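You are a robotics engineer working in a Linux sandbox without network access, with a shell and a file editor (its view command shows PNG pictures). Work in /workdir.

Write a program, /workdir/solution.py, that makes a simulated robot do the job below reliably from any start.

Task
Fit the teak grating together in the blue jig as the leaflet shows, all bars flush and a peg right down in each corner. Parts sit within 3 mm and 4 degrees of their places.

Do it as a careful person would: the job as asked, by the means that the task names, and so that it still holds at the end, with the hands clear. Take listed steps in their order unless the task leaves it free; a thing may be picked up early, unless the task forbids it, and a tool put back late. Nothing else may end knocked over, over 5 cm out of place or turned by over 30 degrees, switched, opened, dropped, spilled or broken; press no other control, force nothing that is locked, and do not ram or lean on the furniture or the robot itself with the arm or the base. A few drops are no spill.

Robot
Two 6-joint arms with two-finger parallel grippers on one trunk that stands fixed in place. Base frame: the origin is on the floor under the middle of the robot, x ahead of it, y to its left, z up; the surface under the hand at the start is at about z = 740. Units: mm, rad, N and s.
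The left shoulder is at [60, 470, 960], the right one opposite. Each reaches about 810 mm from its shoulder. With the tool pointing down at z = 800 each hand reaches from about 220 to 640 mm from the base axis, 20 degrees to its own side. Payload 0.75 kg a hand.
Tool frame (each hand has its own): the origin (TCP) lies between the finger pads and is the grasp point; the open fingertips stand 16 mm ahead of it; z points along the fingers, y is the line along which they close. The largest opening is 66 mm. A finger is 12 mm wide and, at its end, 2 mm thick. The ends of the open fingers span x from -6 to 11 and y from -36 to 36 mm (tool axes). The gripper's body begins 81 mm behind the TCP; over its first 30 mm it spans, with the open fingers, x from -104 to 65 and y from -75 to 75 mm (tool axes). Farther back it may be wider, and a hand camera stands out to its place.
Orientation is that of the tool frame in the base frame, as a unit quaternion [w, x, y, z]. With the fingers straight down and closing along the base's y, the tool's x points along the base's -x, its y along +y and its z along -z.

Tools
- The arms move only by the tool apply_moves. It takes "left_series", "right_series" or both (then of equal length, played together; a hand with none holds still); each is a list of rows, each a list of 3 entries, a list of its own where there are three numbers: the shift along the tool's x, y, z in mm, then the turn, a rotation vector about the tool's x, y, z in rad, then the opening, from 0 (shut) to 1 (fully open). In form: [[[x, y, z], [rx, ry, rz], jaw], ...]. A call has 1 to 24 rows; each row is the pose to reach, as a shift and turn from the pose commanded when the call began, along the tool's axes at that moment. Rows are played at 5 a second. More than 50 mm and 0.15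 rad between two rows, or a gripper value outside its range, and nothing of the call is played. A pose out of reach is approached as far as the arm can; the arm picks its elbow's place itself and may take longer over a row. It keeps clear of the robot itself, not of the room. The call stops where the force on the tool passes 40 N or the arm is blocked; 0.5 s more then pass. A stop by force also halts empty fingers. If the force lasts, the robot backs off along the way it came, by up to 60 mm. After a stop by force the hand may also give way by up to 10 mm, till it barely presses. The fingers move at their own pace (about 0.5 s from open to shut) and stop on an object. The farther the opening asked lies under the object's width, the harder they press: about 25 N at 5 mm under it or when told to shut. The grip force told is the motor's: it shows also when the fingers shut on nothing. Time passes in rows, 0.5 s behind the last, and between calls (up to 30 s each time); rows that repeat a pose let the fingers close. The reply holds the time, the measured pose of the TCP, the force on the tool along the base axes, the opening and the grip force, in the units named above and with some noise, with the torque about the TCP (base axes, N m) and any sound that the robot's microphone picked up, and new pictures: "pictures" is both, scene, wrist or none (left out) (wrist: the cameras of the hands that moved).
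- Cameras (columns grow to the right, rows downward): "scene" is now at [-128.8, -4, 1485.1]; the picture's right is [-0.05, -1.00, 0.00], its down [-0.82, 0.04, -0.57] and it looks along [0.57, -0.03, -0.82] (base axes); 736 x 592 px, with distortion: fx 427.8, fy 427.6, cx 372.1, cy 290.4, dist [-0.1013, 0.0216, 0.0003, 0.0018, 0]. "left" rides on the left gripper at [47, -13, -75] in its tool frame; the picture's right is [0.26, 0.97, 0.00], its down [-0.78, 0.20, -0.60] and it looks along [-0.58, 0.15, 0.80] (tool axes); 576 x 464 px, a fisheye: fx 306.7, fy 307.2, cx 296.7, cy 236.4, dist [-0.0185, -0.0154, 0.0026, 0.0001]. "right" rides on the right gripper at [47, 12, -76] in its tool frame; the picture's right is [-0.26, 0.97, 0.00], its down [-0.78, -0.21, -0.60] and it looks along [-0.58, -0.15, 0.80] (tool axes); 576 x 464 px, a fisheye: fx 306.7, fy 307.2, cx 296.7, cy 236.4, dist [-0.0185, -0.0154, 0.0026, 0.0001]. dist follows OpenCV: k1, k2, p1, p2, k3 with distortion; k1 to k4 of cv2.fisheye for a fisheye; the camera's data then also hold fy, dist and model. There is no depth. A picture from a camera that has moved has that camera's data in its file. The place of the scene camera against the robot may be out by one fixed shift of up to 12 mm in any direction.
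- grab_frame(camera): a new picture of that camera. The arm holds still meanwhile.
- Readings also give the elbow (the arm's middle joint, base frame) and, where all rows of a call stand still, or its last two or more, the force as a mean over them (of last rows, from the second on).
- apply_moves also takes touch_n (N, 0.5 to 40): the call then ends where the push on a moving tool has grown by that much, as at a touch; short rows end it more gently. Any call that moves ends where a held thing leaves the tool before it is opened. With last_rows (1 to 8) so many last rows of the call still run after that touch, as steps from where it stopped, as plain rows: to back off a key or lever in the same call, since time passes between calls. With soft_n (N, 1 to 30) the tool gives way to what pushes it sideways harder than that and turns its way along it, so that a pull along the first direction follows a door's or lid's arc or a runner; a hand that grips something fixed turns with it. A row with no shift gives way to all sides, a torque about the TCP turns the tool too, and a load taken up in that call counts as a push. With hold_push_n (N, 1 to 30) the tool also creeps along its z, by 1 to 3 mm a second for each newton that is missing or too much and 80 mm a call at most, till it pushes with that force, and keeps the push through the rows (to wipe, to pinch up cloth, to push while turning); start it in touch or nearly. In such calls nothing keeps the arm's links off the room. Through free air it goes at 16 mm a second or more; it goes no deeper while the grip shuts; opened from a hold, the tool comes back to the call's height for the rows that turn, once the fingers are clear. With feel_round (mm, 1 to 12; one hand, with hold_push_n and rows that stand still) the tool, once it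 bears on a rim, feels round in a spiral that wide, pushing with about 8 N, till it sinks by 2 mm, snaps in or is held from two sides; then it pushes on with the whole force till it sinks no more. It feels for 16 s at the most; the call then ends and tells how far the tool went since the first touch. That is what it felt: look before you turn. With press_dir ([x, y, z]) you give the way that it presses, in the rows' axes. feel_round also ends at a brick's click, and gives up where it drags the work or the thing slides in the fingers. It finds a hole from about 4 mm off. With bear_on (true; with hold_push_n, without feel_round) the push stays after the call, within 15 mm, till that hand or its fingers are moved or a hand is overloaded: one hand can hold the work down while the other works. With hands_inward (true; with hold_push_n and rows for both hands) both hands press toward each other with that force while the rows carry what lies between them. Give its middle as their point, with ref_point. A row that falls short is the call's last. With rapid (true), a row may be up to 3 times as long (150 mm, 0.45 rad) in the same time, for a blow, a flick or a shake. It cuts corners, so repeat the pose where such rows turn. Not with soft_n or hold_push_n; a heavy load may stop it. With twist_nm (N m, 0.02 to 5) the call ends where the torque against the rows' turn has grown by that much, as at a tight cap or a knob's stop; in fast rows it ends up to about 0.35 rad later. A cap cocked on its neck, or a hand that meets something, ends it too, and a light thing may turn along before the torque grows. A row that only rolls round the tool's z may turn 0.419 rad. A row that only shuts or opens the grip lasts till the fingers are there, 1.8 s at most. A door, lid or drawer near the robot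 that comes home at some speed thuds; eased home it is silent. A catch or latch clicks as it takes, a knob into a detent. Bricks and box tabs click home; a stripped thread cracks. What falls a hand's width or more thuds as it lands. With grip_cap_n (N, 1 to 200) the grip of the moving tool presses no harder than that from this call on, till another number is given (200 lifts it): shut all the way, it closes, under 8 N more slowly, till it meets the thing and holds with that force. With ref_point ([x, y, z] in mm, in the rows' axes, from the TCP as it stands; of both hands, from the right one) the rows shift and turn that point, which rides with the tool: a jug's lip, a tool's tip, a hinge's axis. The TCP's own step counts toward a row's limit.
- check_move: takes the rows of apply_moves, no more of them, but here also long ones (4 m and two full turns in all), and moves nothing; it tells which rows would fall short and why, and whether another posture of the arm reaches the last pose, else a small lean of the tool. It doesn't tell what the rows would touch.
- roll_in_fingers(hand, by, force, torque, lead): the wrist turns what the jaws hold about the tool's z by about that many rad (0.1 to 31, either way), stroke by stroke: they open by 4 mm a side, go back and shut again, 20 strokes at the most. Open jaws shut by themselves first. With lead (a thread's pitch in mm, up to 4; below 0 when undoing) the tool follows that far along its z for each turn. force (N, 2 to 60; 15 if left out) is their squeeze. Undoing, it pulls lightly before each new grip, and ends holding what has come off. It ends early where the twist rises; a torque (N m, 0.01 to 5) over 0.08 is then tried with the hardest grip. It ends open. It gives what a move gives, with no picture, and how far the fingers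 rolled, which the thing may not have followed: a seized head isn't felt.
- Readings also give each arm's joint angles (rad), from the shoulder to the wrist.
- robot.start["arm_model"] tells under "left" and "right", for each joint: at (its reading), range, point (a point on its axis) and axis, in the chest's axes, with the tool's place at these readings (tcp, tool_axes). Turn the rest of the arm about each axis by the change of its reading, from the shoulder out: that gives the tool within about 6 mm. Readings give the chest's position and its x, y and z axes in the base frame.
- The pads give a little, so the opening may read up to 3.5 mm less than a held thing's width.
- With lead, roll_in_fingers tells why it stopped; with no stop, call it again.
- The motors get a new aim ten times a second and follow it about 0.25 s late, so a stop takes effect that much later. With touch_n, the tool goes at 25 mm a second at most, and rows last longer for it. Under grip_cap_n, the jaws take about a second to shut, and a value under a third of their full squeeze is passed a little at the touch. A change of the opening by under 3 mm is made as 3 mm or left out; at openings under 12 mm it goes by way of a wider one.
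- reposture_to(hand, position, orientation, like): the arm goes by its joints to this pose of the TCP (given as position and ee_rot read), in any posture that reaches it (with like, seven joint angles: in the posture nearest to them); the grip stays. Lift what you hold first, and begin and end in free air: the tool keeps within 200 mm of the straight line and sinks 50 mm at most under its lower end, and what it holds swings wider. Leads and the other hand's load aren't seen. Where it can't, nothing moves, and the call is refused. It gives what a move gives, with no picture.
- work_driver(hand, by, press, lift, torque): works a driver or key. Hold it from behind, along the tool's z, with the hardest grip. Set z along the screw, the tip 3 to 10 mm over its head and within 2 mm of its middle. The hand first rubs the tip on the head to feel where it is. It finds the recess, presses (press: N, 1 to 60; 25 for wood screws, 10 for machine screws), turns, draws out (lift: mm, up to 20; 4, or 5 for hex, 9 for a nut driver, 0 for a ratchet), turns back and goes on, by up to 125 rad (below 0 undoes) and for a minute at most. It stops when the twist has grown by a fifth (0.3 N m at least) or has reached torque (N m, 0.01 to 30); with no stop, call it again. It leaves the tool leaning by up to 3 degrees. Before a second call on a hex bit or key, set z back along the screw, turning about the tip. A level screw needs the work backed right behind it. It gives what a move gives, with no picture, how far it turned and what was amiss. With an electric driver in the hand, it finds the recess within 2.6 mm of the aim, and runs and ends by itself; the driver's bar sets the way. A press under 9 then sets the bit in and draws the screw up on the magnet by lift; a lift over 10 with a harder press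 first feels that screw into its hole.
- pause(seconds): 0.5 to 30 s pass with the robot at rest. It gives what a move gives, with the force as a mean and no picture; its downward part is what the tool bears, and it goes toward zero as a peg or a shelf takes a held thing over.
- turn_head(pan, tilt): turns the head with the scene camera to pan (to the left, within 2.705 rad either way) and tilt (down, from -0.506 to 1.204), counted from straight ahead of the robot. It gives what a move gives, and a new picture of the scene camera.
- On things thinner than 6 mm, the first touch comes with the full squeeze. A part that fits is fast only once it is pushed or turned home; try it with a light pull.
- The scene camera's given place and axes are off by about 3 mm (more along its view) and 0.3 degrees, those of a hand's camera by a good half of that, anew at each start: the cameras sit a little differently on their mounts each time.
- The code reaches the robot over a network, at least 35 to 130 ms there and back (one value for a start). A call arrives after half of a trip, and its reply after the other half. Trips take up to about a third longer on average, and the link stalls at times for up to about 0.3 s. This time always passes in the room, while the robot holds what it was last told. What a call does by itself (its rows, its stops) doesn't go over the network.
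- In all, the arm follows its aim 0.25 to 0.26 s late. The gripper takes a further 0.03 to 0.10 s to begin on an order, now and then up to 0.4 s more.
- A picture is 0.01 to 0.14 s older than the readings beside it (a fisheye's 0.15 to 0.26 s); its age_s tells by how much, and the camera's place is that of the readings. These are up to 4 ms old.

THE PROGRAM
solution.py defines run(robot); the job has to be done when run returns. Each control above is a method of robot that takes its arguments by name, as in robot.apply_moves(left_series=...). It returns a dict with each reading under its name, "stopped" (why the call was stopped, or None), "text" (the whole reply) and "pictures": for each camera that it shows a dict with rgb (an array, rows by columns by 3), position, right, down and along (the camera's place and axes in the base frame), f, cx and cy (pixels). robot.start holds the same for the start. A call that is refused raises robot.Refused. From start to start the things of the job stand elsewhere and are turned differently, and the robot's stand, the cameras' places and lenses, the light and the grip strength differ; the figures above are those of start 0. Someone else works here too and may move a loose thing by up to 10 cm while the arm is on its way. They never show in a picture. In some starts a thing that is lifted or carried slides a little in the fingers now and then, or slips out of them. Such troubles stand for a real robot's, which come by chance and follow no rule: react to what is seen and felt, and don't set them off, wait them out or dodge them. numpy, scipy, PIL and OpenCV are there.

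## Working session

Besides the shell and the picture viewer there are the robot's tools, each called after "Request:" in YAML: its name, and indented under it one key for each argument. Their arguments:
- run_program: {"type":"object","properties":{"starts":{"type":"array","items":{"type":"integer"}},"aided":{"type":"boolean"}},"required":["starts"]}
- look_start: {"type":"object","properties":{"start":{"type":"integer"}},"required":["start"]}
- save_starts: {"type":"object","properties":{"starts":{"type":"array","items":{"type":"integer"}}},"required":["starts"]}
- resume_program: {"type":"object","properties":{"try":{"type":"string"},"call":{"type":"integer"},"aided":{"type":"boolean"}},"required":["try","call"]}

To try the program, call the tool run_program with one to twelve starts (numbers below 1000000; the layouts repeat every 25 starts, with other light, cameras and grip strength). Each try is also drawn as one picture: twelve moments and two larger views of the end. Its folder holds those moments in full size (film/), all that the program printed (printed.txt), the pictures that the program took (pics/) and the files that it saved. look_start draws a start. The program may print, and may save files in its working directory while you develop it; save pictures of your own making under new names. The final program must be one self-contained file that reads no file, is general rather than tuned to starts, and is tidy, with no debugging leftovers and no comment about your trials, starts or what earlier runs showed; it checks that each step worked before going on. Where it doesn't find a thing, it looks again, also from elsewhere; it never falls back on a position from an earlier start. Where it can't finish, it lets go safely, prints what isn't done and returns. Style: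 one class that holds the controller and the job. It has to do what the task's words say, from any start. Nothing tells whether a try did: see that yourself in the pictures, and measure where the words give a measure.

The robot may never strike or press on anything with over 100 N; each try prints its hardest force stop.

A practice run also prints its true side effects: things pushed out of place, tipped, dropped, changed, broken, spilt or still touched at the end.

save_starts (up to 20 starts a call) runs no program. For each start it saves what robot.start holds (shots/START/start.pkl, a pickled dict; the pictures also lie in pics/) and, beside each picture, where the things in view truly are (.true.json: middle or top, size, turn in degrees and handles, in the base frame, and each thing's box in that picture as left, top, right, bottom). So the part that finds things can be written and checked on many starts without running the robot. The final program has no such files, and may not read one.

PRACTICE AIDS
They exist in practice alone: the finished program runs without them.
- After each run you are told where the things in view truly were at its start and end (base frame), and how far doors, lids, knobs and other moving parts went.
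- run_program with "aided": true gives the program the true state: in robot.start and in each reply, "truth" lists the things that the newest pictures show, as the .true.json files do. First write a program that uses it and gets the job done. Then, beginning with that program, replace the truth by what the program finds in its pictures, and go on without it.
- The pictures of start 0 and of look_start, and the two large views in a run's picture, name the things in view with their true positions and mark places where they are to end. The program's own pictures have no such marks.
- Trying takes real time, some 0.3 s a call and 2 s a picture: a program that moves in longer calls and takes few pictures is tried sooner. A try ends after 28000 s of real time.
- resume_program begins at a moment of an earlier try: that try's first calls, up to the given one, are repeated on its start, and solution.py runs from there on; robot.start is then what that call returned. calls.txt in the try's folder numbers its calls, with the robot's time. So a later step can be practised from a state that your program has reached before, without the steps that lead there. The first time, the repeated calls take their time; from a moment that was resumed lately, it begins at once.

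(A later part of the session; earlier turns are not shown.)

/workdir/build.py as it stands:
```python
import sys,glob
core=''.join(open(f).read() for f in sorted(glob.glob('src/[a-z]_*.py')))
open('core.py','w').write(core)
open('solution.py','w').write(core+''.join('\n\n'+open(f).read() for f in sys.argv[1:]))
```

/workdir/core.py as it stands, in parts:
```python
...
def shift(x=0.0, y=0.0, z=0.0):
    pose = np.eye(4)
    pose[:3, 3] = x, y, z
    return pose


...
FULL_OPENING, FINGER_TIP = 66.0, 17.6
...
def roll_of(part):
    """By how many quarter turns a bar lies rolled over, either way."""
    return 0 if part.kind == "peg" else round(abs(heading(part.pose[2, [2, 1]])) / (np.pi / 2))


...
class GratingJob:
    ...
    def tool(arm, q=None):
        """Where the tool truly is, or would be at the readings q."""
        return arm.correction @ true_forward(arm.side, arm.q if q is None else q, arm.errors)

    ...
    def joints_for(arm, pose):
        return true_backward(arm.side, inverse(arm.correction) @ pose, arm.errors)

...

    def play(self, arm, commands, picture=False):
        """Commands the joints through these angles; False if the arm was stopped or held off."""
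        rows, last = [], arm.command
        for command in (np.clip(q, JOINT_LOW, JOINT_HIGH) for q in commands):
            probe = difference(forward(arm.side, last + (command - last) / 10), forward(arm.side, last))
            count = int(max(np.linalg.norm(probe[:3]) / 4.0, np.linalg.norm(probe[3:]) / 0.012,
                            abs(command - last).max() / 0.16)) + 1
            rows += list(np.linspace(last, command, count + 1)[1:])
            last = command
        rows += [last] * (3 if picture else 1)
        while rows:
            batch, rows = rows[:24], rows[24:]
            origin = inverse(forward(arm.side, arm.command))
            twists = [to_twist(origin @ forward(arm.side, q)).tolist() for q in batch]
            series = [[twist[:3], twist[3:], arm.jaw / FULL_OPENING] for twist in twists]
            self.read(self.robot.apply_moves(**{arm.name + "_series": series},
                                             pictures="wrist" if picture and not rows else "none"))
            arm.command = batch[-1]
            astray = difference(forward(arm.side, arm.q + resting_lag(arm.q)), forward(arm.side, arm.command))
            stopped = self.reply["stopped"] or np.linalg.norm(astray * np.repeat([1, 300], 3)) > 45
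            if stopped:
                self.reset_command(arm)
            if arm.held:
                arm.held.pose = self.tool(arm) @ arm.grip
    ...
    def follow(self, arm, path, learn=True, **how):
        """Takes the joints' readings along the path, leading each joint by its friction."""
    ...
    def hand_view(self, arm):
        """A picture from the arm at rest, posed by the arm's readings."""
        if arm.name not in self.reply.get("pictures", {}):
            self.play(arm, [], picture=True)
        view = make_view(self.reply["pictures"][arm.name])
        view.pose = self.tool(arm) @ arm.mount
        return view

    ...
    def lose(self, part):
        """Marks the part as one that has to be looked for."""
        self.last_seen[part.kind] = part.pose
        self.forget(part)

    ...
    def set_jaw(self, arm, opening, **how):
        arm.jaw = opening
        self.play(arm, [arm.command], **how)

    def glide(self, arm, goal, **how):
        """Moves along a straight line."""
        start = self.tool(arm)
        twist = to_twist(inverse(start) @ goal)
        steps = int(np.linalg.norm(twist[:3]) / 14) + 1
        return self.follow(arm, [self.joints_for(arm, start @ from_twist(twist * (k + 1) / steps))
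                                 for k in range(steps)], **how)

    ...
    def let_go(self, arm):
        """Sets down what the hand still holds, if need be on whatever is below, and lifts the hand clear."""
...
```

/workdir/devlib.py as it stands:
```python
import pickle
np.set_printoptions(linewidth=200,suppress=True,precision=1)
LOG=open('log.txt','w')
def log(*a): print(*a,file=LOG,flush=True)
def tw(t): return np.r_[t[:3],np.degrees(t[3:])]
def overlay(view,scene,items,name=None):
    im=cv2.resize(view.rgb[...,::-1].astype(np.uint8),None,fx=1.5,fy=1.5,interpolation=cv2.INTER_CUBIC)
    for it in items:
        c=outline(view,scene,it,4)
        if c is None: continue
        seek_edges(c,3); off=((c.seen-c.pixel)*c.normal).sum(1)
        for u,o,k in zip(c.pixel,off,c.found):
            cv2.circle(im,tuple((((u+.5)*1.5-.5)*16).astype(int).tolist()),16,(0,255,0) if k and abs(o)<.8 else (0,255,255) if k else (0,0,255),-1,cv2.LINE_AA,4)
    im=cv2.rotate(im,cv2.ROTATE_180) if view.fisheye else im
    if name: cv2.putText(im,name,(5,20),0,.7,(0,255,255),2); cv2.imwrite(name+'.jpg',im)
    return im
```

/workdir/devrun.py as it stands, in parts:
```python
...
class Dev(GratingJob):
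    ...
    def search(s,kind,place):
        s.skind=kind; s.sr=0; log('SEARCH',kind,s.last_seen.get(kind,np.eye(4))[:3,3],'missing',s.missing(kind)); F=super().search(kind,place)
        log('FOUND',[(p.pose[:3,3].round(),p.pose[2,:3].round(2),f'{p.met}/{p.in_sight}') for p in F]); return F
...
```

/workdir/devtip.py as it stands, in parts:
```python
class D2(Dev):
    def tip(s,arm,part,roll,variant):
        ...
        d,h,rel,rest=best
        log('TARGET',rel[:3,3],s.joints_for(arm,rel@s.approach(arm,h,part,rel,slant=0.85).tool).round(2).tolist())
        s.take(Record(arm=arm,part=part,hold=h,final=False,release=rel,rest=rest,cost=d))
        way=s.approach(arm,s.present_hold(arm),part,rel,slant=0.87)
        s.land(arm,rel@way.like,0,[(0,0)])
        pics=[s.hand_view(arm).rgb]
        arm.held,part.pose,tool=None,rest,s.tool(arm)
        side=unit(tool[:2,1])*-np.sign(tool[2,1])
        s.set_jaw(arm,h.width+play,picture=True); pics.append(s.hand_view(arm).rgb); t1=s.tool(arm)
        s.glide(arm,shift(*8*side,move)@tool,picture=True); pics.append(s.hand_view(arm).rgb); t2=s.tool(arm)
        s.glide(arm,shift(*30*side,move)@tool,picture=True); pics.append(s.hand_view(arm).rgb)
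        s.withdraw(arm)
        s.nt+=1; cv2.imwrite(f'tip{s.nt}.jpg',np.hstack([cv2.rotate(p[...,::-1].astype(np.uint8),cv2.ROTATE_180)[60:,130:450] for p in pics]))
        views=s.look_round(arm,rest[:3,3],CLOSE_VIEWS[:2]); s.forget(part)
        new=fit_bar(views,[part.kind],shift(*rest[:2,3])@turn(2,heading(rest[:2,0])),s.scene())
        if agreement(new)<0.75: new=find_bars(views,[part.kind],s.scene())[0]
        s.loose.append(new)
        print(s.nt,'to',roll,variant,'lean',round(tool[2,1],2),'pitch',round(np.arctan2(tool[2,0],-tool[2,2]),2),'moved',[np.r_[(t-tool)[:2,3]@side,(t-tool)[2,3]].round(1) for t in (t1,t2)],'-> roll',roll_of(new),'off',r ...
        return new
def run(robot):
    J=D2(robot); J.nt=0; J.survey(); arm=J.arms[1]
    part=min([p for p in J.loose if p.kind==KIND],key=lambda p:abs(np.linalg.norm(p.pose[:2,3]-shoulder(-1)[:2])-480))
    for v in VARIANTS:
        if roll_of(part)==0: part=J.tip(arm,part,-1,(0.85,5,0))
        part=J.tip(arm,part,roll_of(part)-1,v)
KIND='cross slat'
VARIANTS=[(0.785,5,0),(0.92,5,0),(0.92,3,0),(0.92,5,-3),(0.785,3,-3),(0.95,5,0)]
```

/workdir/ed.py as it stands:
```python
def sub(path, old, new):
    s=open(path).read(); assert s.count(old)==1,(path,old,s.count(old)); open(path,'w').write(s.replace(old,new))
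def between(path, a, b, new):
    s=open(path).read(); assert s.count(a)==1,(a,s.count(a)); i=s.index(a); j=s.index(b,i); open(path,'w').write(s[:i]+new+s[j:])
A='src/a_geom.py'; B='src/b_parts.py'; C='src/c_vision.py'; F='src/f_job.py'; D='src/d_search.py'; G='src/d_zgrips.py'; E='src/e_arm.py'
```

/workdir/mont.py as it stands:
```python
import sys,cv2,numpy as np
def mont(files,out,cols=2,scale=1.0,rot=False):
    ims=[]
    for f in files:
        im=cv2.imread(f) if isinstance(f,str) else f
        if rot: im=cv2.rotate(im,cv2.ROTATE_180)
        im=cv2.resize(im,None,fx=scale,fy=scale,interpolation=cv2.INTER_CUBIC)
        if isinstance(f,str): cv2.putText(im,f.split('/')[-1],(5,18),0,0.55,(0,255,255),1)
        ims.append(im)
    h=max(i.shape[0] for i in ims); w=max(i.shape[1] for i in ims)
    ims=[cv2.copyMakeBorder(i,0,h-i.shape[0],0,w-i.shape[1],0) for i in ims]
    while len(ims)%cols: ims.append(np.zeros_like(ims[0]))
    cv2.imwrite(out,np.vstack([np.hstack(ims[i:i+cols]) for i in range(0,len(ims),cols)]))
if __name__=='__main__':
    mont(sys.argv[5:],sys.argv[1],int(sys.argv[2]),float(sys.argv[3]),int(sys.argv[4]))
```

View /workdir/v/m1.jpg

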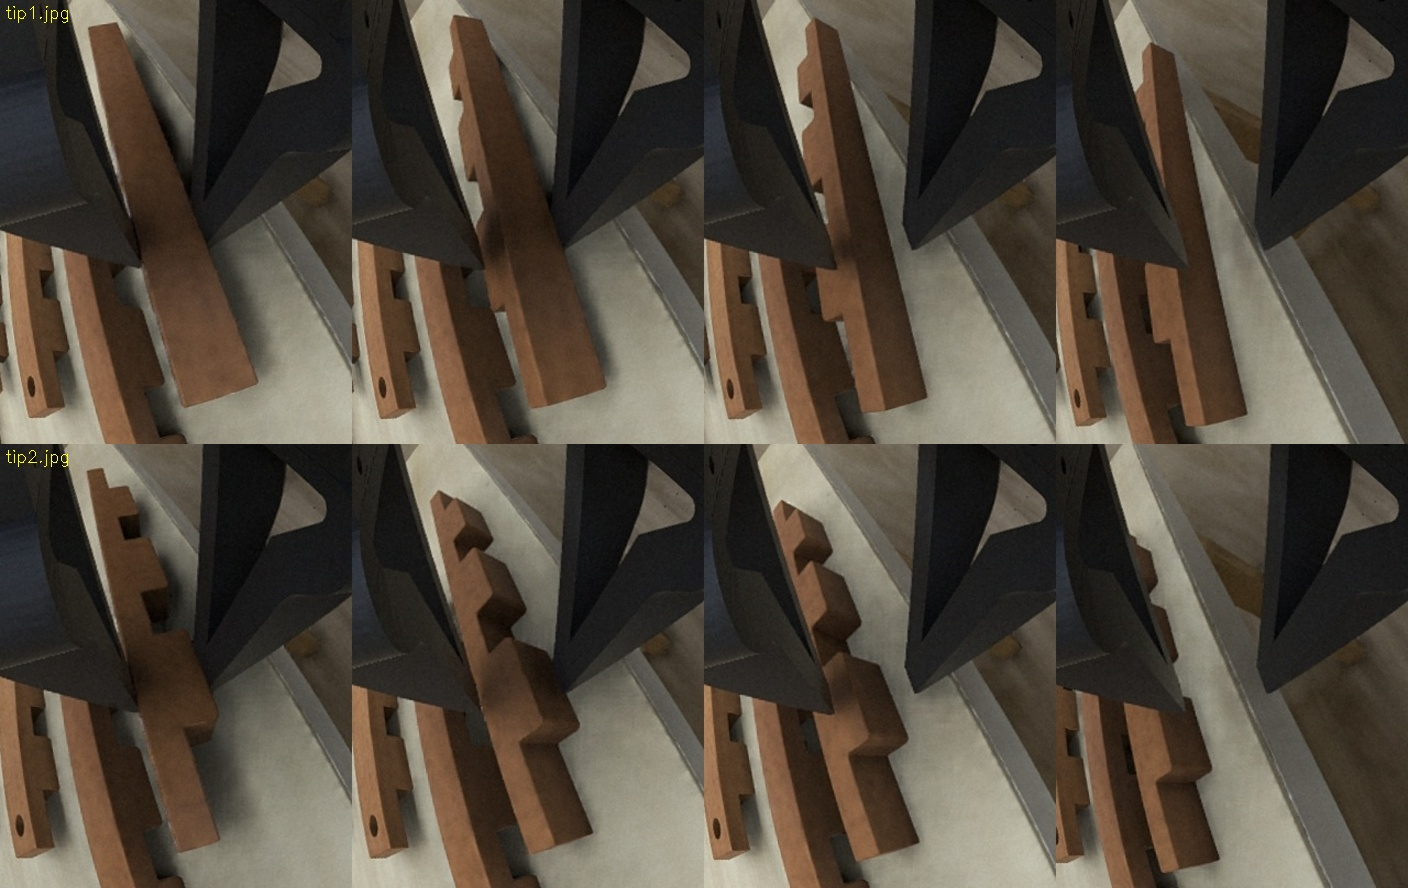

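```bash
cd /workdir && python - <<'EOF'
from ed import *
sub(E,'''    def play(self, arm, commands, picture=False):
        """Commands the joints through these angles; False if the arm was stopped or held off."""
''','''    def play(self, arm, commands, picture=False, shut_rows=0):
        """Commands the joints through these angles; False if the arm was stopped or held off."""
''')
sub(E,"""            series = [[twist[:3], twist[3:], arm.jaw / FULL_OPENING] for twist in twists]
""","""            series = [[twist[:3], twist[3:], arm.jaw / FULL_OPENING * (row >= shut_rows)]
                      for row, twist in enumerate(twists)]
""")
sub('devtip.py',"""        s.set_jaw(arm,h.width+play,picture=True); pics.append(s.hand_view(arm).rgb); t1=s.tool(arm)
        s.glide(arm,shift(*8*side,move)@tool,picture=True); pics.append(s.hand_view(arm).rgb); t2=s.tool(arm)
        s.glide(arm,shift(*30*side,move)@tool,picture=True); pics.append(s.hand_view(arm).rgb)
""","""        arm.jaw=h.width+play; step,shut=move
        s.follow(arm,[s.joints_for(arm,shift(*d*side)@tool) for d in np.arange(1,int(45/step)+1)*step],picture=True,shut_rows=shut,learn=False); pics.append(s.hand_view(arm).rgb); t1=t2=s.tool(arm)
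""")
sub('devtip.py',"part=J.tip(arm,part,-1,(0.85,5,0))","part=J.tip(arm,part,-1,(0.8,5,(9,3)))")
sub('devtip.py',"[(0.785,5,0),(0.92,5,0),(0.92,3,0),(0.92,5,-3),(0.785,3,-3),(0.95,5,0)]","[(0.785,5,(9,3)),(0.85,5,(9,3)),(0.85,3,(9,3)),(0.85,5,(14,3)),(0.85,3,(6,4)),(0.785,3,(9,3))]")
sub('devtip.py',"for t in (t1,t2)]","for t in (t1,)]")
sub('devtip.py',"""        if roll_of(part)==0: part=J.tip(arm,part,-1,(0.8,5,(9,3)))
        part=J.tip(arm,part,roll_of(part)-1,v)
""","""      try:
        if roll_of(part)==0: part=J.tip(arm,part,-1,(0.8,5,(9,3)))
        part=J.tip(arm,part,roll_of(part)-1,v)
      except (RuntimeError,AttributeError) as e:
        print('trouble',v,e); J.let_go(arm); J.lose(part); part=J.search(KIND,J.jig.pose)[0]
""")
EOF
python build.py devlib.py devrun.py devtip.py
```

```text
(no output)
```

Request:
run_program:
  starts: [60]

```text
start 60: the program ran to its end; ended at 558 s after 211 calls; force stops 0; side effects: none; picture: runs/032_start60/film.png
truly, at the start (base frame, mm): long frame rail middle [421.0, 243.0, 750.0], turned 3.0 degrees; long bearer middle [503.0, 105.0, 750.0], turned -4.0 degrees; long bearer middle [494.0, 323.0, 750.0], turned -12.0 degrees; long frame rail middle [459.0, 177.0, 750.0], turned 1.0 degrees; short frame rail middle [353.0, -532.0, 750.0], turned -87.0 degrees; cross slat middle [286.0, -445.0, 750.0], turned -90.0 degrees; cross slat middle [454.0, -490.0, 750.0], turned 88.0 degrees; cross slat middle [432.0, -342.0, 750.0], turned -167.0 degrees; cross slat middle [704.0, -355.0, 750.0], turned 19.0 degrees; short frame rail middle [583.0, -474.0, 750.0], turned 20.0 degrees; oak peg middle [266.0, -9.0, 755.0], turned 108.0 degrees; oak peg middle [271.0, -70.0, 755.0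], turned 41.0 degrees; oak peg middle [321.0, -80.0, 755.0], turned 22.0 degrees; oak peg middle [327.0, -176.0, 745.0], turned -90.0 degrees
truly, at the end (base frame, mm): long frame rail middle [421.0, 243.0, 750.0], turned 3.0 degrees; long bearer middle [503.0, 105.0, 750.0], turned -4.0 degrees; long bearer middle [494.0, 323.0, 750.0], turned -12.0 degrees; long frame rail middle [459.0, 177.0, 750.0], turned 1.0 degrees; short frame rail middle [353.0, -532.0, 750.0], turned -87.0 degrees; cross slat middle [286.0, -445.0, 750.0], turned -90.0 degrees; cross slat middle [451.0, -490.0, 750.0], turned 89.0 degrees; cross slat middle [611.0, -560.0, 750.0], turned 17.0 degrees; cross slat middle [704.0, -355.0, 750.0], turned 19.0 degrees; short frame rail middle [571.0, -499.0, 750.0], turned 0.0 degrees; oak peg middle [266.0, -9.0, 755.0], turned 108.0 degrees; oak peg middle [271.0, -70.0, 755.0], turned 41.0 degrees; oak peg middle [321.0, -80.0, 755.0], turned 22.0 degrees; oak peg middle [327.0, -176.0, 745.0], turned -90.0 degrees; glue block middle [890.0, -530.0, 755.0], turned -78.0 degrees; pu glue bottle middle [890.0, -670.0, 820.0], turned -105.0 degrees
1 to -1 (0.8, 5, (9, 3)) lean 0.72 pitch -0.05 moved [array([45. , -0.3])] -> roll 1 off 8.0 0.98
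2 to 0 (0.785, 5, (9, 3)) lean -0.69 pitch -0.09 moved [array([44.8, -0.1])] -> roll 0 off 11.0 0.93
3 to -1 (0.8, 5, (9, 3)) lean 0.72 pitch -0.05 moved [array([45.6, -0.9])] -> roll 1 off 12.9 0.99
trouble (0.85, 5, (9, 3)) 'types.SimpleNamespace' object has no attribute 'tool'
4 to 0 (0.85, 3, (9, 3)) lean -0.74 pitch -0.04 moved [array([43.7,  1.7])] -> roll 0 off 10.4 0.96
trouble (0.85, 5, (14, 3)) it slipped out of the fingers
5 to -1 (0.8, 5, (9, 3)) lean 0.71 pitch 0.22 moved [array([47. , 44.7])] -> roll 1 off 45.3 0.97
6 to 0 (0.85, 3, (6, 4)) lean -0.74 pitch -0.05 moved [array([41.6, -0.4])] -> roll 1 off -6.1 0.9
7 to 0 (0.785, 3, (9, 3)) lean -0.7 pitch -0.04 moved [array([44.2, -0. ])] -> roll 0 off 9.2 0.91
```

```bash
cd /workdir && grep -v "^      \|aimed\|lower" runs/032_start60/log.txt | cut -c1-170 | sed -n '12,40p'
```

```text
TAKE 0 cross slat [ 615.  -557.7  750. ] roll 0 right TIP cost 1.6 at [-49.5   0.    0.6] pitch 0.05 w 18.0 lean -0.0 call 61 t172
  took opening 17.3 [-0.9  0.1 -1.3  0.6 -0.2  0.4]
SHOW
    down  [-0.1  0.2 -0.4 -0.1 -0.2 -0.3] F [-2. -0.  6.]
SEARCH cross slat [ 615.7 -595.8  749. ] missing 1
ROUND 1 [ 612.  -594.3] []
FOUND [(array([ 616., -597.,  749.]), array([-0., -1.,  0.]), '944/961')]
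TARGET [ 509.3 -331.6  753.5] [-0.02, 1.06, 1.07, 0.82, 1.43, 2.56]
TAKE 0 cross slat [ 615.9 -597.3  749.5] roll 1 right TIP cost 4.8 at [-49.5  -0.    0.6] pitch 0.05 w 20.0 lean -0.01 call 88 t254
  took opening 19.0 [ 0.4 -0.  -0.1  0.5 -0.1  0.2]
SHOW
    down  [ 0.1  0.2 -0.2  0.1 -0.4 -0.7] F [-3. -0.  6.]
TARGET [ 620.4 -574.3  753.4] [-0.49, 0.99, 1.19, 0.84, 1.28, -0.62]
TAKE 0 cross slat [ 514.2 -350.2  750. ] roll 0 right TIP cost 2.5 at [-49.5   0.    0.6] pitch 0.05 w 18.0 lean -0.0 call 113 t325
  took opening 17.3 [-0.6  0.1 -1.2  0.8  0.1  0. ]
SHOW
   !!STOP stopped in row 15 (right hand): the held thing left the tool; the comm 343.4 call 121
SEARCH cross slat [ 597.5 -518.8  803. ] missing 1
ROUND 2 [ 597.5 -518.8] []
FOUND [(array([ 546., -468.,  755.]), array([-0.1, -0. ,  1. ]), '549/723')]
TARGET [ 630.1 -472.3  753.4] [-0.31, 0.99, 1.19, 0.84, 1.28, -0.62]
TAKE 0 cross slat [ 545.9 -468.1  755.3] roll 0 right TIP cost 1.7 at [-49.5   0.    0.6] pitch 0.05 w 18.0 lean -0.01 call 131 t374
  took opening 17.3 [1.  0.1 0.5 0.6 0.1 0.4]
SHOW
    down  [22.4 -6.  55.8 21.2 -8.2 74.9] F [-13.   3.   2.]
TARGET [ 626.9 -573.7  753.5] [-0.02, 0.75, 1.78, -1.57, 0.6, 0.74]
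TAKE 0 cross slat [ 669.7 -526.7  749. ] roll 1 right TIP cost 2.0 at [-49.5  -0.    0.6] pitch 0.05 w 20.0 lean -0.0 call 164 t455
  took opening 19.0 [ 0.1 -0.  -0.9  0.6 -0.3  0.3]
SHOW
```

```bash
cd /workdir && sed -n '/call 131/,/call 164/p' runs/032_start60/log.txt | cut -c1-150; sed -n '118,124p;138,150p' runs/032_start60/calls.txt; ls runs/032_start60/film runs/032_start60/pics | grep -v json | tr '\n' ' ' | cut -c1-200
```

```text
TAKE 0 cross slat [ 545.9 -468.1  755.3] roll 0 right TIP cost 1.7 at [-49.5   0.    0.6] pitch 0.05 w 18.0 lean -0.01 call 131 t374
      l044 t392 cam [ 0.   0.4 -0.3  0.3  0.   0. ] jig 1/4 part 244/248 
      l045 t394 cam [-0.1  0.2  0.4  0.1  0.1 -0. ] jig 0/0 part 286/297 
      aim 1.5 [0.5 0.5] h 6.6
      l046 t400 cam [-0.4 -0.6 -0.5 -0.   0.1  0. ] jig 5/11 part 274/402 [-0.1  0.1  0.2  0.6 -0.1  0.4]
  took opening 17.3 [1.  0.1 0.5 0.6 0.1 0.4]
SHOW
      l047 t406 cam [ 0.3 -0.1  0.9  0.  -0.1  0. ] jig 5/11 part 220/285 [-0.7 -0.2  1.  -0.1 -0.2 -0.1]
      aim 2.0 [1.7] h 12.0
      l048 t409 cam [ 0.3 -0.1  1.  -0.  -0.1  0. ] jig 5/11 part 214/271 [-0.  -0.   0.2  0.1 -3.5 -1.3]
      aim 1.0 [7.] h 15.0
      l049 t415 cam [ 0.3 -0.   0.8 -0.  -0.1  0. ] jig 5/11 part 214/264 [ -0.1  -0.1   0.2   0.2 -13.4  -0.3]
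      aim 1.0 [3.1] h 36.2
      l050 t422 cam [ 0.5  0.2  0.8 -0.  -0.1  0. ] jig 5/11 part 236/282 [-0.1 -0.  -0.  -0.  -1.2  0. ]
      aim 1.0 [3.] h 65.1
    aimed [22.  -5.9 55.8 20.9 -7.4 74.4] F [-3.  1.  2.]
    lower [21.8 -6.3 55.5 20.8 -7.5 73.5] F [-13.   5.   2.]
      l051 t432 cam [ 0.4  0.1  0.5 -0.1 -0.2 -0. ] jig 5/11 part 268/277 [-0.   0.  -0.1  0.1 -0.4  0.1]
    down  [22.4 -6.  55.8 21.2 -8.2 74.9] F [-13.   3.   2.]
      l052 t448 cam [0. 0. 0. 0. 0. 0.] jig 5/11 part 20/325 
      l053 t455 cam [0.7 1.4 1.9 0.2 0.  0. ] jig 0/0 part 18/263 
TARGET [ 626.9 -573.7  753.5] [-0.02, 0.75, 1.78, -1.57, 0.6, 0.74]
TAKE 0 cross slat [ 669.7 -526.7  749. ] roll 1 right TIP cost 2.0 at [-49.5  -0.    0.6] pitch 0.05 w 20.0 lean -0.0 call 164 t455
118 333.3 s apply_moves
119 334.6 s apply_moves
120 335.6 s apply_moves
121 336.8 s apply_moves
122 338.8 s apply_moves
123 343.4 s apply_moves
124 344.2 s reposture_to
138 396.3 s apply_moves
139 397.3 s apply_moves
140 398.5 s apply_moves
141 400.5 s apply_moves
142 406.0 s apply_moves
143 407.8 s apply_moves
144 409.2 s apply_moves
145 411.0 s apply_moves
146 412.4 s apply_moves
147 413.9 s apply_moves
148 415.3 s apply_moves
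149 417.7 s apply_moves
150 419.3 s apply_moves
runs/032_start60/film: 00_0s.png 01_23s.png 02_55s.png 03_87s.png 04_119s.png 05_153s.png 06_198s.png 07_245s.png 08_314s.png 09_371s.png 10_467s.png 11_558s.png  runs/032_start60/pics: 000_left.png 0
```

```bash
cd /workdir && R=runs/032_start60; ls $R/l0{38,39,40,41,42,43}.jpg; python mont.py v/m1.jpg 3 0.55 0 $R/l038.jpg $R/l039.jpg $R/l040.jpg $R/l044.jpg $R/l047.jpg $R/l049.jpg
```

```text
runs/032_start60/l038.jpg
runs/032_start60/l039.jpg
runs/032_start60/l040.jpg
runs/032_start60/l041.jpg
runs/032_start60/l042.jpg
runs/032_start60/l043.jpg
```

View /workdir/v/m1.jpg

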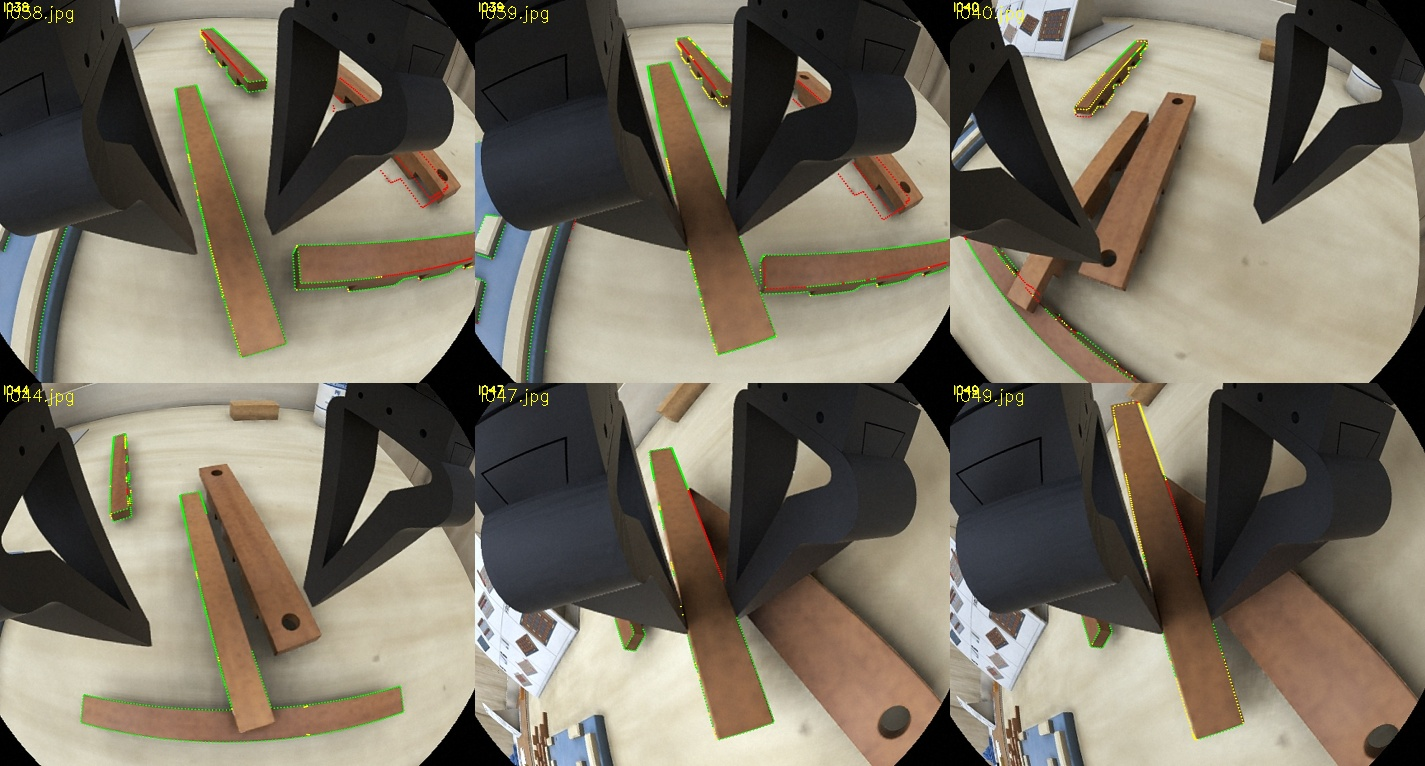

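```bash
cd /workdir; ls; wc -l src/*.py; cat src/a_geom.py src/b_parts.py
```

```text
V.pkl
V2.pkl
ba.py
base.py
base2.py
build.py
cal.py
cam.py
core.py
dev1.py
dev2.py
dev3.py
dev4.py
dev5.py
devdrag.py
devlib.py
devprobe.py
devrun.py
devstress.py
devtip.py
ed.py
fing.py
kin.py
lay.py
lg.sh
log.txt
mont.py
pics
runs
shots
solution.py
src
src_019.bak
src_022.bak
src_026.bak
src_028.bak
start0
t1.py
t10.py
t11.py
t12.py
t13.py
t14.py
t15.py
t16.py
t17.py
t18.py
t19.py
t2.py
t20.py
t21.py
t22.py
t23.py
t24.py
t25.py
t26.py
t27.py
t28.py
t29.py
t3.py
t30.py
t31.py
t4.py
t5.py
t6.py
t7.py
t8.py
t9.py
v
vis.py
  160 src/a_geom.py
   99 src/b_parts.py
  275 src/c_vision.py
  274 src/d_search.py
   94 src/d_zgrips.py
  233 src/e_arm.py
  601 src/f_job.py
 1736 total
"""Fits the teak grating together in its jig.

Every part is found by fitting a model of its outline to the pictures. The arms are first
calibrated against the jig; each part is then picked, measured in the hand, steered over its
place, lowered, and checked before the next one is fetched.
Units are mm and rad; poses are 4 x 4 matrices in the base frame.
"""
from itertools import product
from types import SimpleNamespace as Record

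import cv2
import numpy as np
from scipy.spatial.transform import Rotation

# ---------------------------------------------------------------------------- poses


def shift(x=0.0, y=0.0, z=0.0):
    pose = np.eye(4)
    pose[:3, 3] = x, y, z
    return pose


def turn(axis, angle):
    """Rotation about the x (0), y (1) or z (2) axis."""
    pose, a, b = np.eye(4), (axis + 1) % 3, (axis + 2) % 3
    pose[a, a] = pose[b, b] = np.cos(angle)
    pose[b, a], pose[a, b] = np.sin(angle), -np.sin(angle)
    return pose


def from_twist(twist):
    """Pose from a shift followed by a rotation vector."""
    pose = shift(*twist[:3])
    pose[:3, :3] = cv2.Rodrigues(np.array(twist[3:], float))[0]
    return pose


def to_twist(pose):
    return np.r_[pose[:3, 3], Rotation.from_matrix(pose[:3, :3]).as_rotvec()]


def inverse(pose):
    result = np.eye(4)
    result[:3, :3] = pose[:3, :3].T
    result[:3, 3] = -pose[:3, 3] @ pose[:3, :3]
    return result


def carry(pose, points):
    return points @ pose[:3, :3].T + pose[:3, 3]


def difference(pose, reference):
    """Shift and turn, along the base axes, that take the reference to the pose."""
    rotation = Rotation.from_matrix(pose[:3, :3] @ reference[:3, :3].T)
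    return np.r_[pose[:3, 3] - reference[:3, 3], rotation.as_rotvec()]


def heading(vector):
    return np.arctan2(vector[1], vector[0])


def unit(vectors):
    return vectors / np.maximum(np.linalg.norm(vectors, axis=-1, keepdims=True), 1e-9)


def hand_down(yaw, pitch=0.0, lean=0.0):
    """Fingers down, hand camera looking along yaw, the fingers pitched forward."""
    return turn(2, yaw) @ turn(0, lean) @ turn(1, np.pi - pitch)


# ---------------------------------------------------------------------------- the arms

UPPER_ARM, ELBOW_OFFSET, FOREARM, HAND = 300.0, 60.0, 300.0, 199.8
JOINT_LOW = np.array([-3.0, -1.7, 0.36, -3.0, 0.12, -3.02])
JOINT_HIGH = np.array([3.0, 1.215, 2.9, 3.0, 2.17, 3.02])
CAMERA_MOUNT = {"left": (47.1, -12.55, -74.95, -0.5433, -0.4186, 1.2640),
                "right": (47.25, 12.65, -74.75, -0.4478, -0.5822, 1.7592)}
FULL_OPENING, FINGER_TIP = 66.0, 17.6
# Errors of an arm: joint offsets, sag of three joints, place of its base, place of its tool.
CALIBRATION_SPREAD = np.r_[[0.04] * 6, [0.015] * 3, [7.0] * 3, [0.006] * 3, [0.6] * 3, [0.003] * 3]


def shoulder(side):
    """side is 1 for the left arm and -1 for the right one."""
    return np.array([60.0, 470.0 * side, 960.0])


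def forward(side, q):
    """Tool pose at the six joint angles."""
    pose = shift(*shoulder(side)) @ turn(2, -side * q[0]) @ turn(1, q[1])
    pose = pose @ shift(ELBOW_OFFSET, 0, UPPER_ARM) @ turn(1, q[2]) @ shift(z=FOREARM)
    return pose @ turn(2, -side * q[3]) @ turn(1, q[4]) @ turn(2, -side * q[5]) @ shift(z=HAND)


def backward(side, pose):
    """Joint angles for a tool pose. Beyond reach the elbow angle falls below its limit."""
    wrist = pose[:3, 3] - HAND * pose[:3, 2] - shoulder(side)
    upper, skew = np.hypot(UPPER_ARM, ELBOW_OFFSET), np.arctan2(ELBOW_OFFSET, UPPER_ARM)
    cosine = (wrist @ wrist - upper ** 2 - FOREARM ** 2) / (2 * upper * FOREARM)
    bend = np.arccos(np.clip(cosine, -1, 1))
    slope = np.arctan2(np.hypot(wrist[0], wrist[1]), wrist[2])
    lift = slope - np.arctan2(FOREARM * np.sin(bend), upper + FOREARM * np.cos(bend)) - skew
    rest = (turn(2, heading(wrist)) @ turn(1, lift + bend + skew))[:3, :3].T @ pose[:3, :3]
    return np.array([-side * heading(wrist), lift, bend + skew, -side * heading(rest[:, 2]),
                     np.arccos(np.clip(rest[2, 2], -1, 1)),
                     -side * np.arctan2(rest[2, 1], -rest[2, 0])])


def gravity_loads(q):
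    """The load of the arm's weight on shoulder, elbow and wrist, each about 1 at its most."""
    upper, fore = np.sin(q[1] + 0.2), np.sin(q[1] + q[2])
    hand = np.sin(q[1] + q[2] + q[4] * np.cos(q[3]))
    return np.array([0.55 * upper + 0.35 * fore + 0.1 * hand, 0.75 * fore + 0.25 * hand, hand])


def joint_errors(q, errors):
    """How far the true joint angles lie from their readings."""
    sag = errors[6:9] * gravity_loads(q)
    return errors[:6] + [0, sag[0], sag[1], 0, sag[2], 0]


def friction_lag(q):
    """Command less reading of each joint while it moves in the negative and positive sense."""
    upper, elbow, _ = gravity_loads(q)
    return np.array([[-2, -4 - 50 * upper, -4 - 6 * elbow, -4, -6, -4],
                     [2, 2 - 11 * upper, 1, 4, 4, 4]]) / 1000


def resting_lag(q):
    """The command less reading that leaves the joints where they are."""
    return friction_lag(q).mean(0)


def base_error(side, errors):
    return shift(*shoulder(side)) @ from_twist(errors[9:15]) @ shift(*-shoulder(side))


def true_forward(side, q, errors):
    return (base_error(side, errors) @ forward(side, q + joint_errors(q, errors))
            @ from_twist(errors[15:]))


def true_backward(side, pose, errors):
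    q = backward(side, inverse(base_error(side, errors)) @ pose @ inverse(from_twist(errors[15:])))
    return q - joint_errors(q - joint_errors(q, errors), errors)


def slack(q):
    """Distance of the joints from their nearest limit."""
    return min((q - JOINT_LOW).min(), (JOINT_HIGH - q).min())


def jacobian(function, x, step=1e-5):
    """Derivative of a pose-valued function."""
    here = function(x)
    return np.array([difference(function(x + d), here) for d in step * np.eye(len(x))]).T / step


# ---------------------------------------------------------------------------- the parts

TABLE, PLATE, BAR_HEIGHT, PEG_LENGTH, PEG_RADIUS = 740.0, 12.0, 20.0, 30.0, 5.0
PALE, BLUE, TEAK, OAK = range(4)
# log(red / green) and log(blue / green) of each material
CHROMA = np.array([[0.06, -0.21], [-0.26, 0.28], [0.45, -0.36], [0.2, -0.42]])
SHADE = 0.6  # log of how much brighter a top is than a side


def solid(rings):
    """Edges of a convex solid through stacked rings of corners, with their faces' normals."""
    corners, n, top = np.concatenate(rings).astype(float), len(rings[0]), len(rings) - 1
    faces = [list(range(n))[::-1], list(range(top * n, top * n + n))]
    faces += [[k + i, k + (i + 1) % n, k + n + (i + 1) % n, k + n + i]
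              for k in range(0, top * n, n) for i in range(n)]
    sides = {}
    for face in faces:
        a, b, c, d = corners[face[:4]]
        for edge in zip(face, face[1:] + face[:1]):
            sides.setdefault(tuple(sorted(edge)), []).append(unit(np.cross(c - a, d - b)))
    return corners[np.array(list(sides))], np.array(list(sides.values()))


def block(centre, half, bottom, top, chamfer=(0.0, 0.0)):
    def ring(z, inset):
        return [[*(np.add(centre, np.subtract(half, inset) * corner)), z]
                for corner in ((-1, -1), (1, -1), (1, 1), (-1, 1))]
    return solid([ring(bottom, 0), ring(top - max(*chamfer, 0.5), 0), ring(top, chamfer)])


def model(solids, materials, axes=np.eye(3)):
    """A part made of solids; each is also bounded by slabs along the axes, for ray casting."""
    spans = [edges.reshape(-1, 3) @ axes.T for edges, _ in solids]
    return Record(edges=np.concatenate([edges for edges, _ in solids]),
                  normals=np.concatenate([normals for _, normals in solids]),
                  edge_material=np.repeat(materials, [len(edges) for edges, _ in solids]),
                  materials=np.array(materials), axes=axes,
                  slabs=np.array([[span.min(0), span.max(0)] for span in spans]))


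def jig_model():
    """The plate, long along x, with its fences and guide blocks, and the peg rack before it."""
    guides = [((154.3 * s, 0), (8, 96)) for s in (-1, 1)]
    guides += [((100 * s, 104.3 * t), (25, 8)) for s in (-1, 1) for t in (-1, 1)]
    guides += [((100 * s, 50 * t), (11, 15.7)) for s in (-1, 1) for t in (-1, 0, 1)]
    solids = [block((0, 0), (166, 116), 0, PLATE), block((0, 168), (100, 14), 0, PLATE)]
    solids += [block(*guide, PLATE, PLATE + 8, (2, 2)) for guide in guides]
    return model(solids, [BLUE] + [PALE] * (len(solids) - 1))


def bar_model(length, width):
    """Along x. Long bars have their teeth up, short ones down."""
    reach, up = (100, 1) if length > 200 else (50, -1)
    solids = [block((0, 0), (length / 2, width / 2), -BAR_HEIGHT / 2, 0)]
    solids += [block((x, 0), (15.6, width / 2), 0, BAR_HEIGHT / 2, (1.3, 0))
               for x in range(-reach, reach + 1, 50)]
    flip = np.array([1, up, up])
    bar = model([(edges * flip, normals * flip) for edges, normals in solids], [TEAK] * len(solids))
    bar.half = np.array([length, width, BAR_HEIGHT]) / 2
    return bar


def peg_model():
    """Along z."""
    angles = np.arange(16) * np.pi / 8
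    around = np.c_[np.cos(angles), np.sin(angles), 0 * angles]
    rings = [around * (PEG_RADIUS - inset) + [0, 0, end * (PEG_LENGTH / 2 - back)]
             for end, inset, back in ((-1, 1, 0), (-1, 0, 1), (1, 0, 1), (1, 1, 0))]
    peg = model([solid(rings)], [OAK], np.r_[around[:8], [[0, 0, 1]]])
    peg.half = np.array([PEG_RADIUS, PEG_RADIUS, PEG_LENGTH / 2])
    return peg


MODELS = {"jig": jig_model(), "peg": peg_model(),
          "long frame rail": bar_model(292, 30), "long bearer": bar_model(292, 18),
          "short frame rail": bar_model(192, 30), "cross slat": bar_model(192, 18)}


def thing(kind, pose):
    return Record(kind=kind, model=MODELS[kind], pose=pose)


def lying(kind, plane, roll):
    """Pose of a bar that lies on the plane, rolled from upright by so many quarter turns."""
    rolled = turn(0, roll * np.pi / 2)
    return plane @ shift(z=abs(rolled[2, :3]) @ MODELS[kind].half) @ rolled


def leaflet_steps():
    """Kind and pose in the jig of every part, in the order of assembly."""
    level, across = PLATE + BAR_HEIGHT / 2, turn(2, np.pi / 2)
    steps = [("long frame rail", shift(0, y, level)) for y in (-81, 81)]
    steps += [("long bearer", shift(0, y, level)) for y in (-25, 25)]
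    steps += [("short frame rail", shift(x, 0, level) @ across) for x in (131, -131)]
    steps += [("cross slat", shift(x, 0, level) @ across) for x in (75, 25, -25, -75)]
    return steps + [("peg", shift(x, y, PLATE + PEG_LENGTH / 2))
                    for y in (-81, 81) for x in (131, -131)]
```

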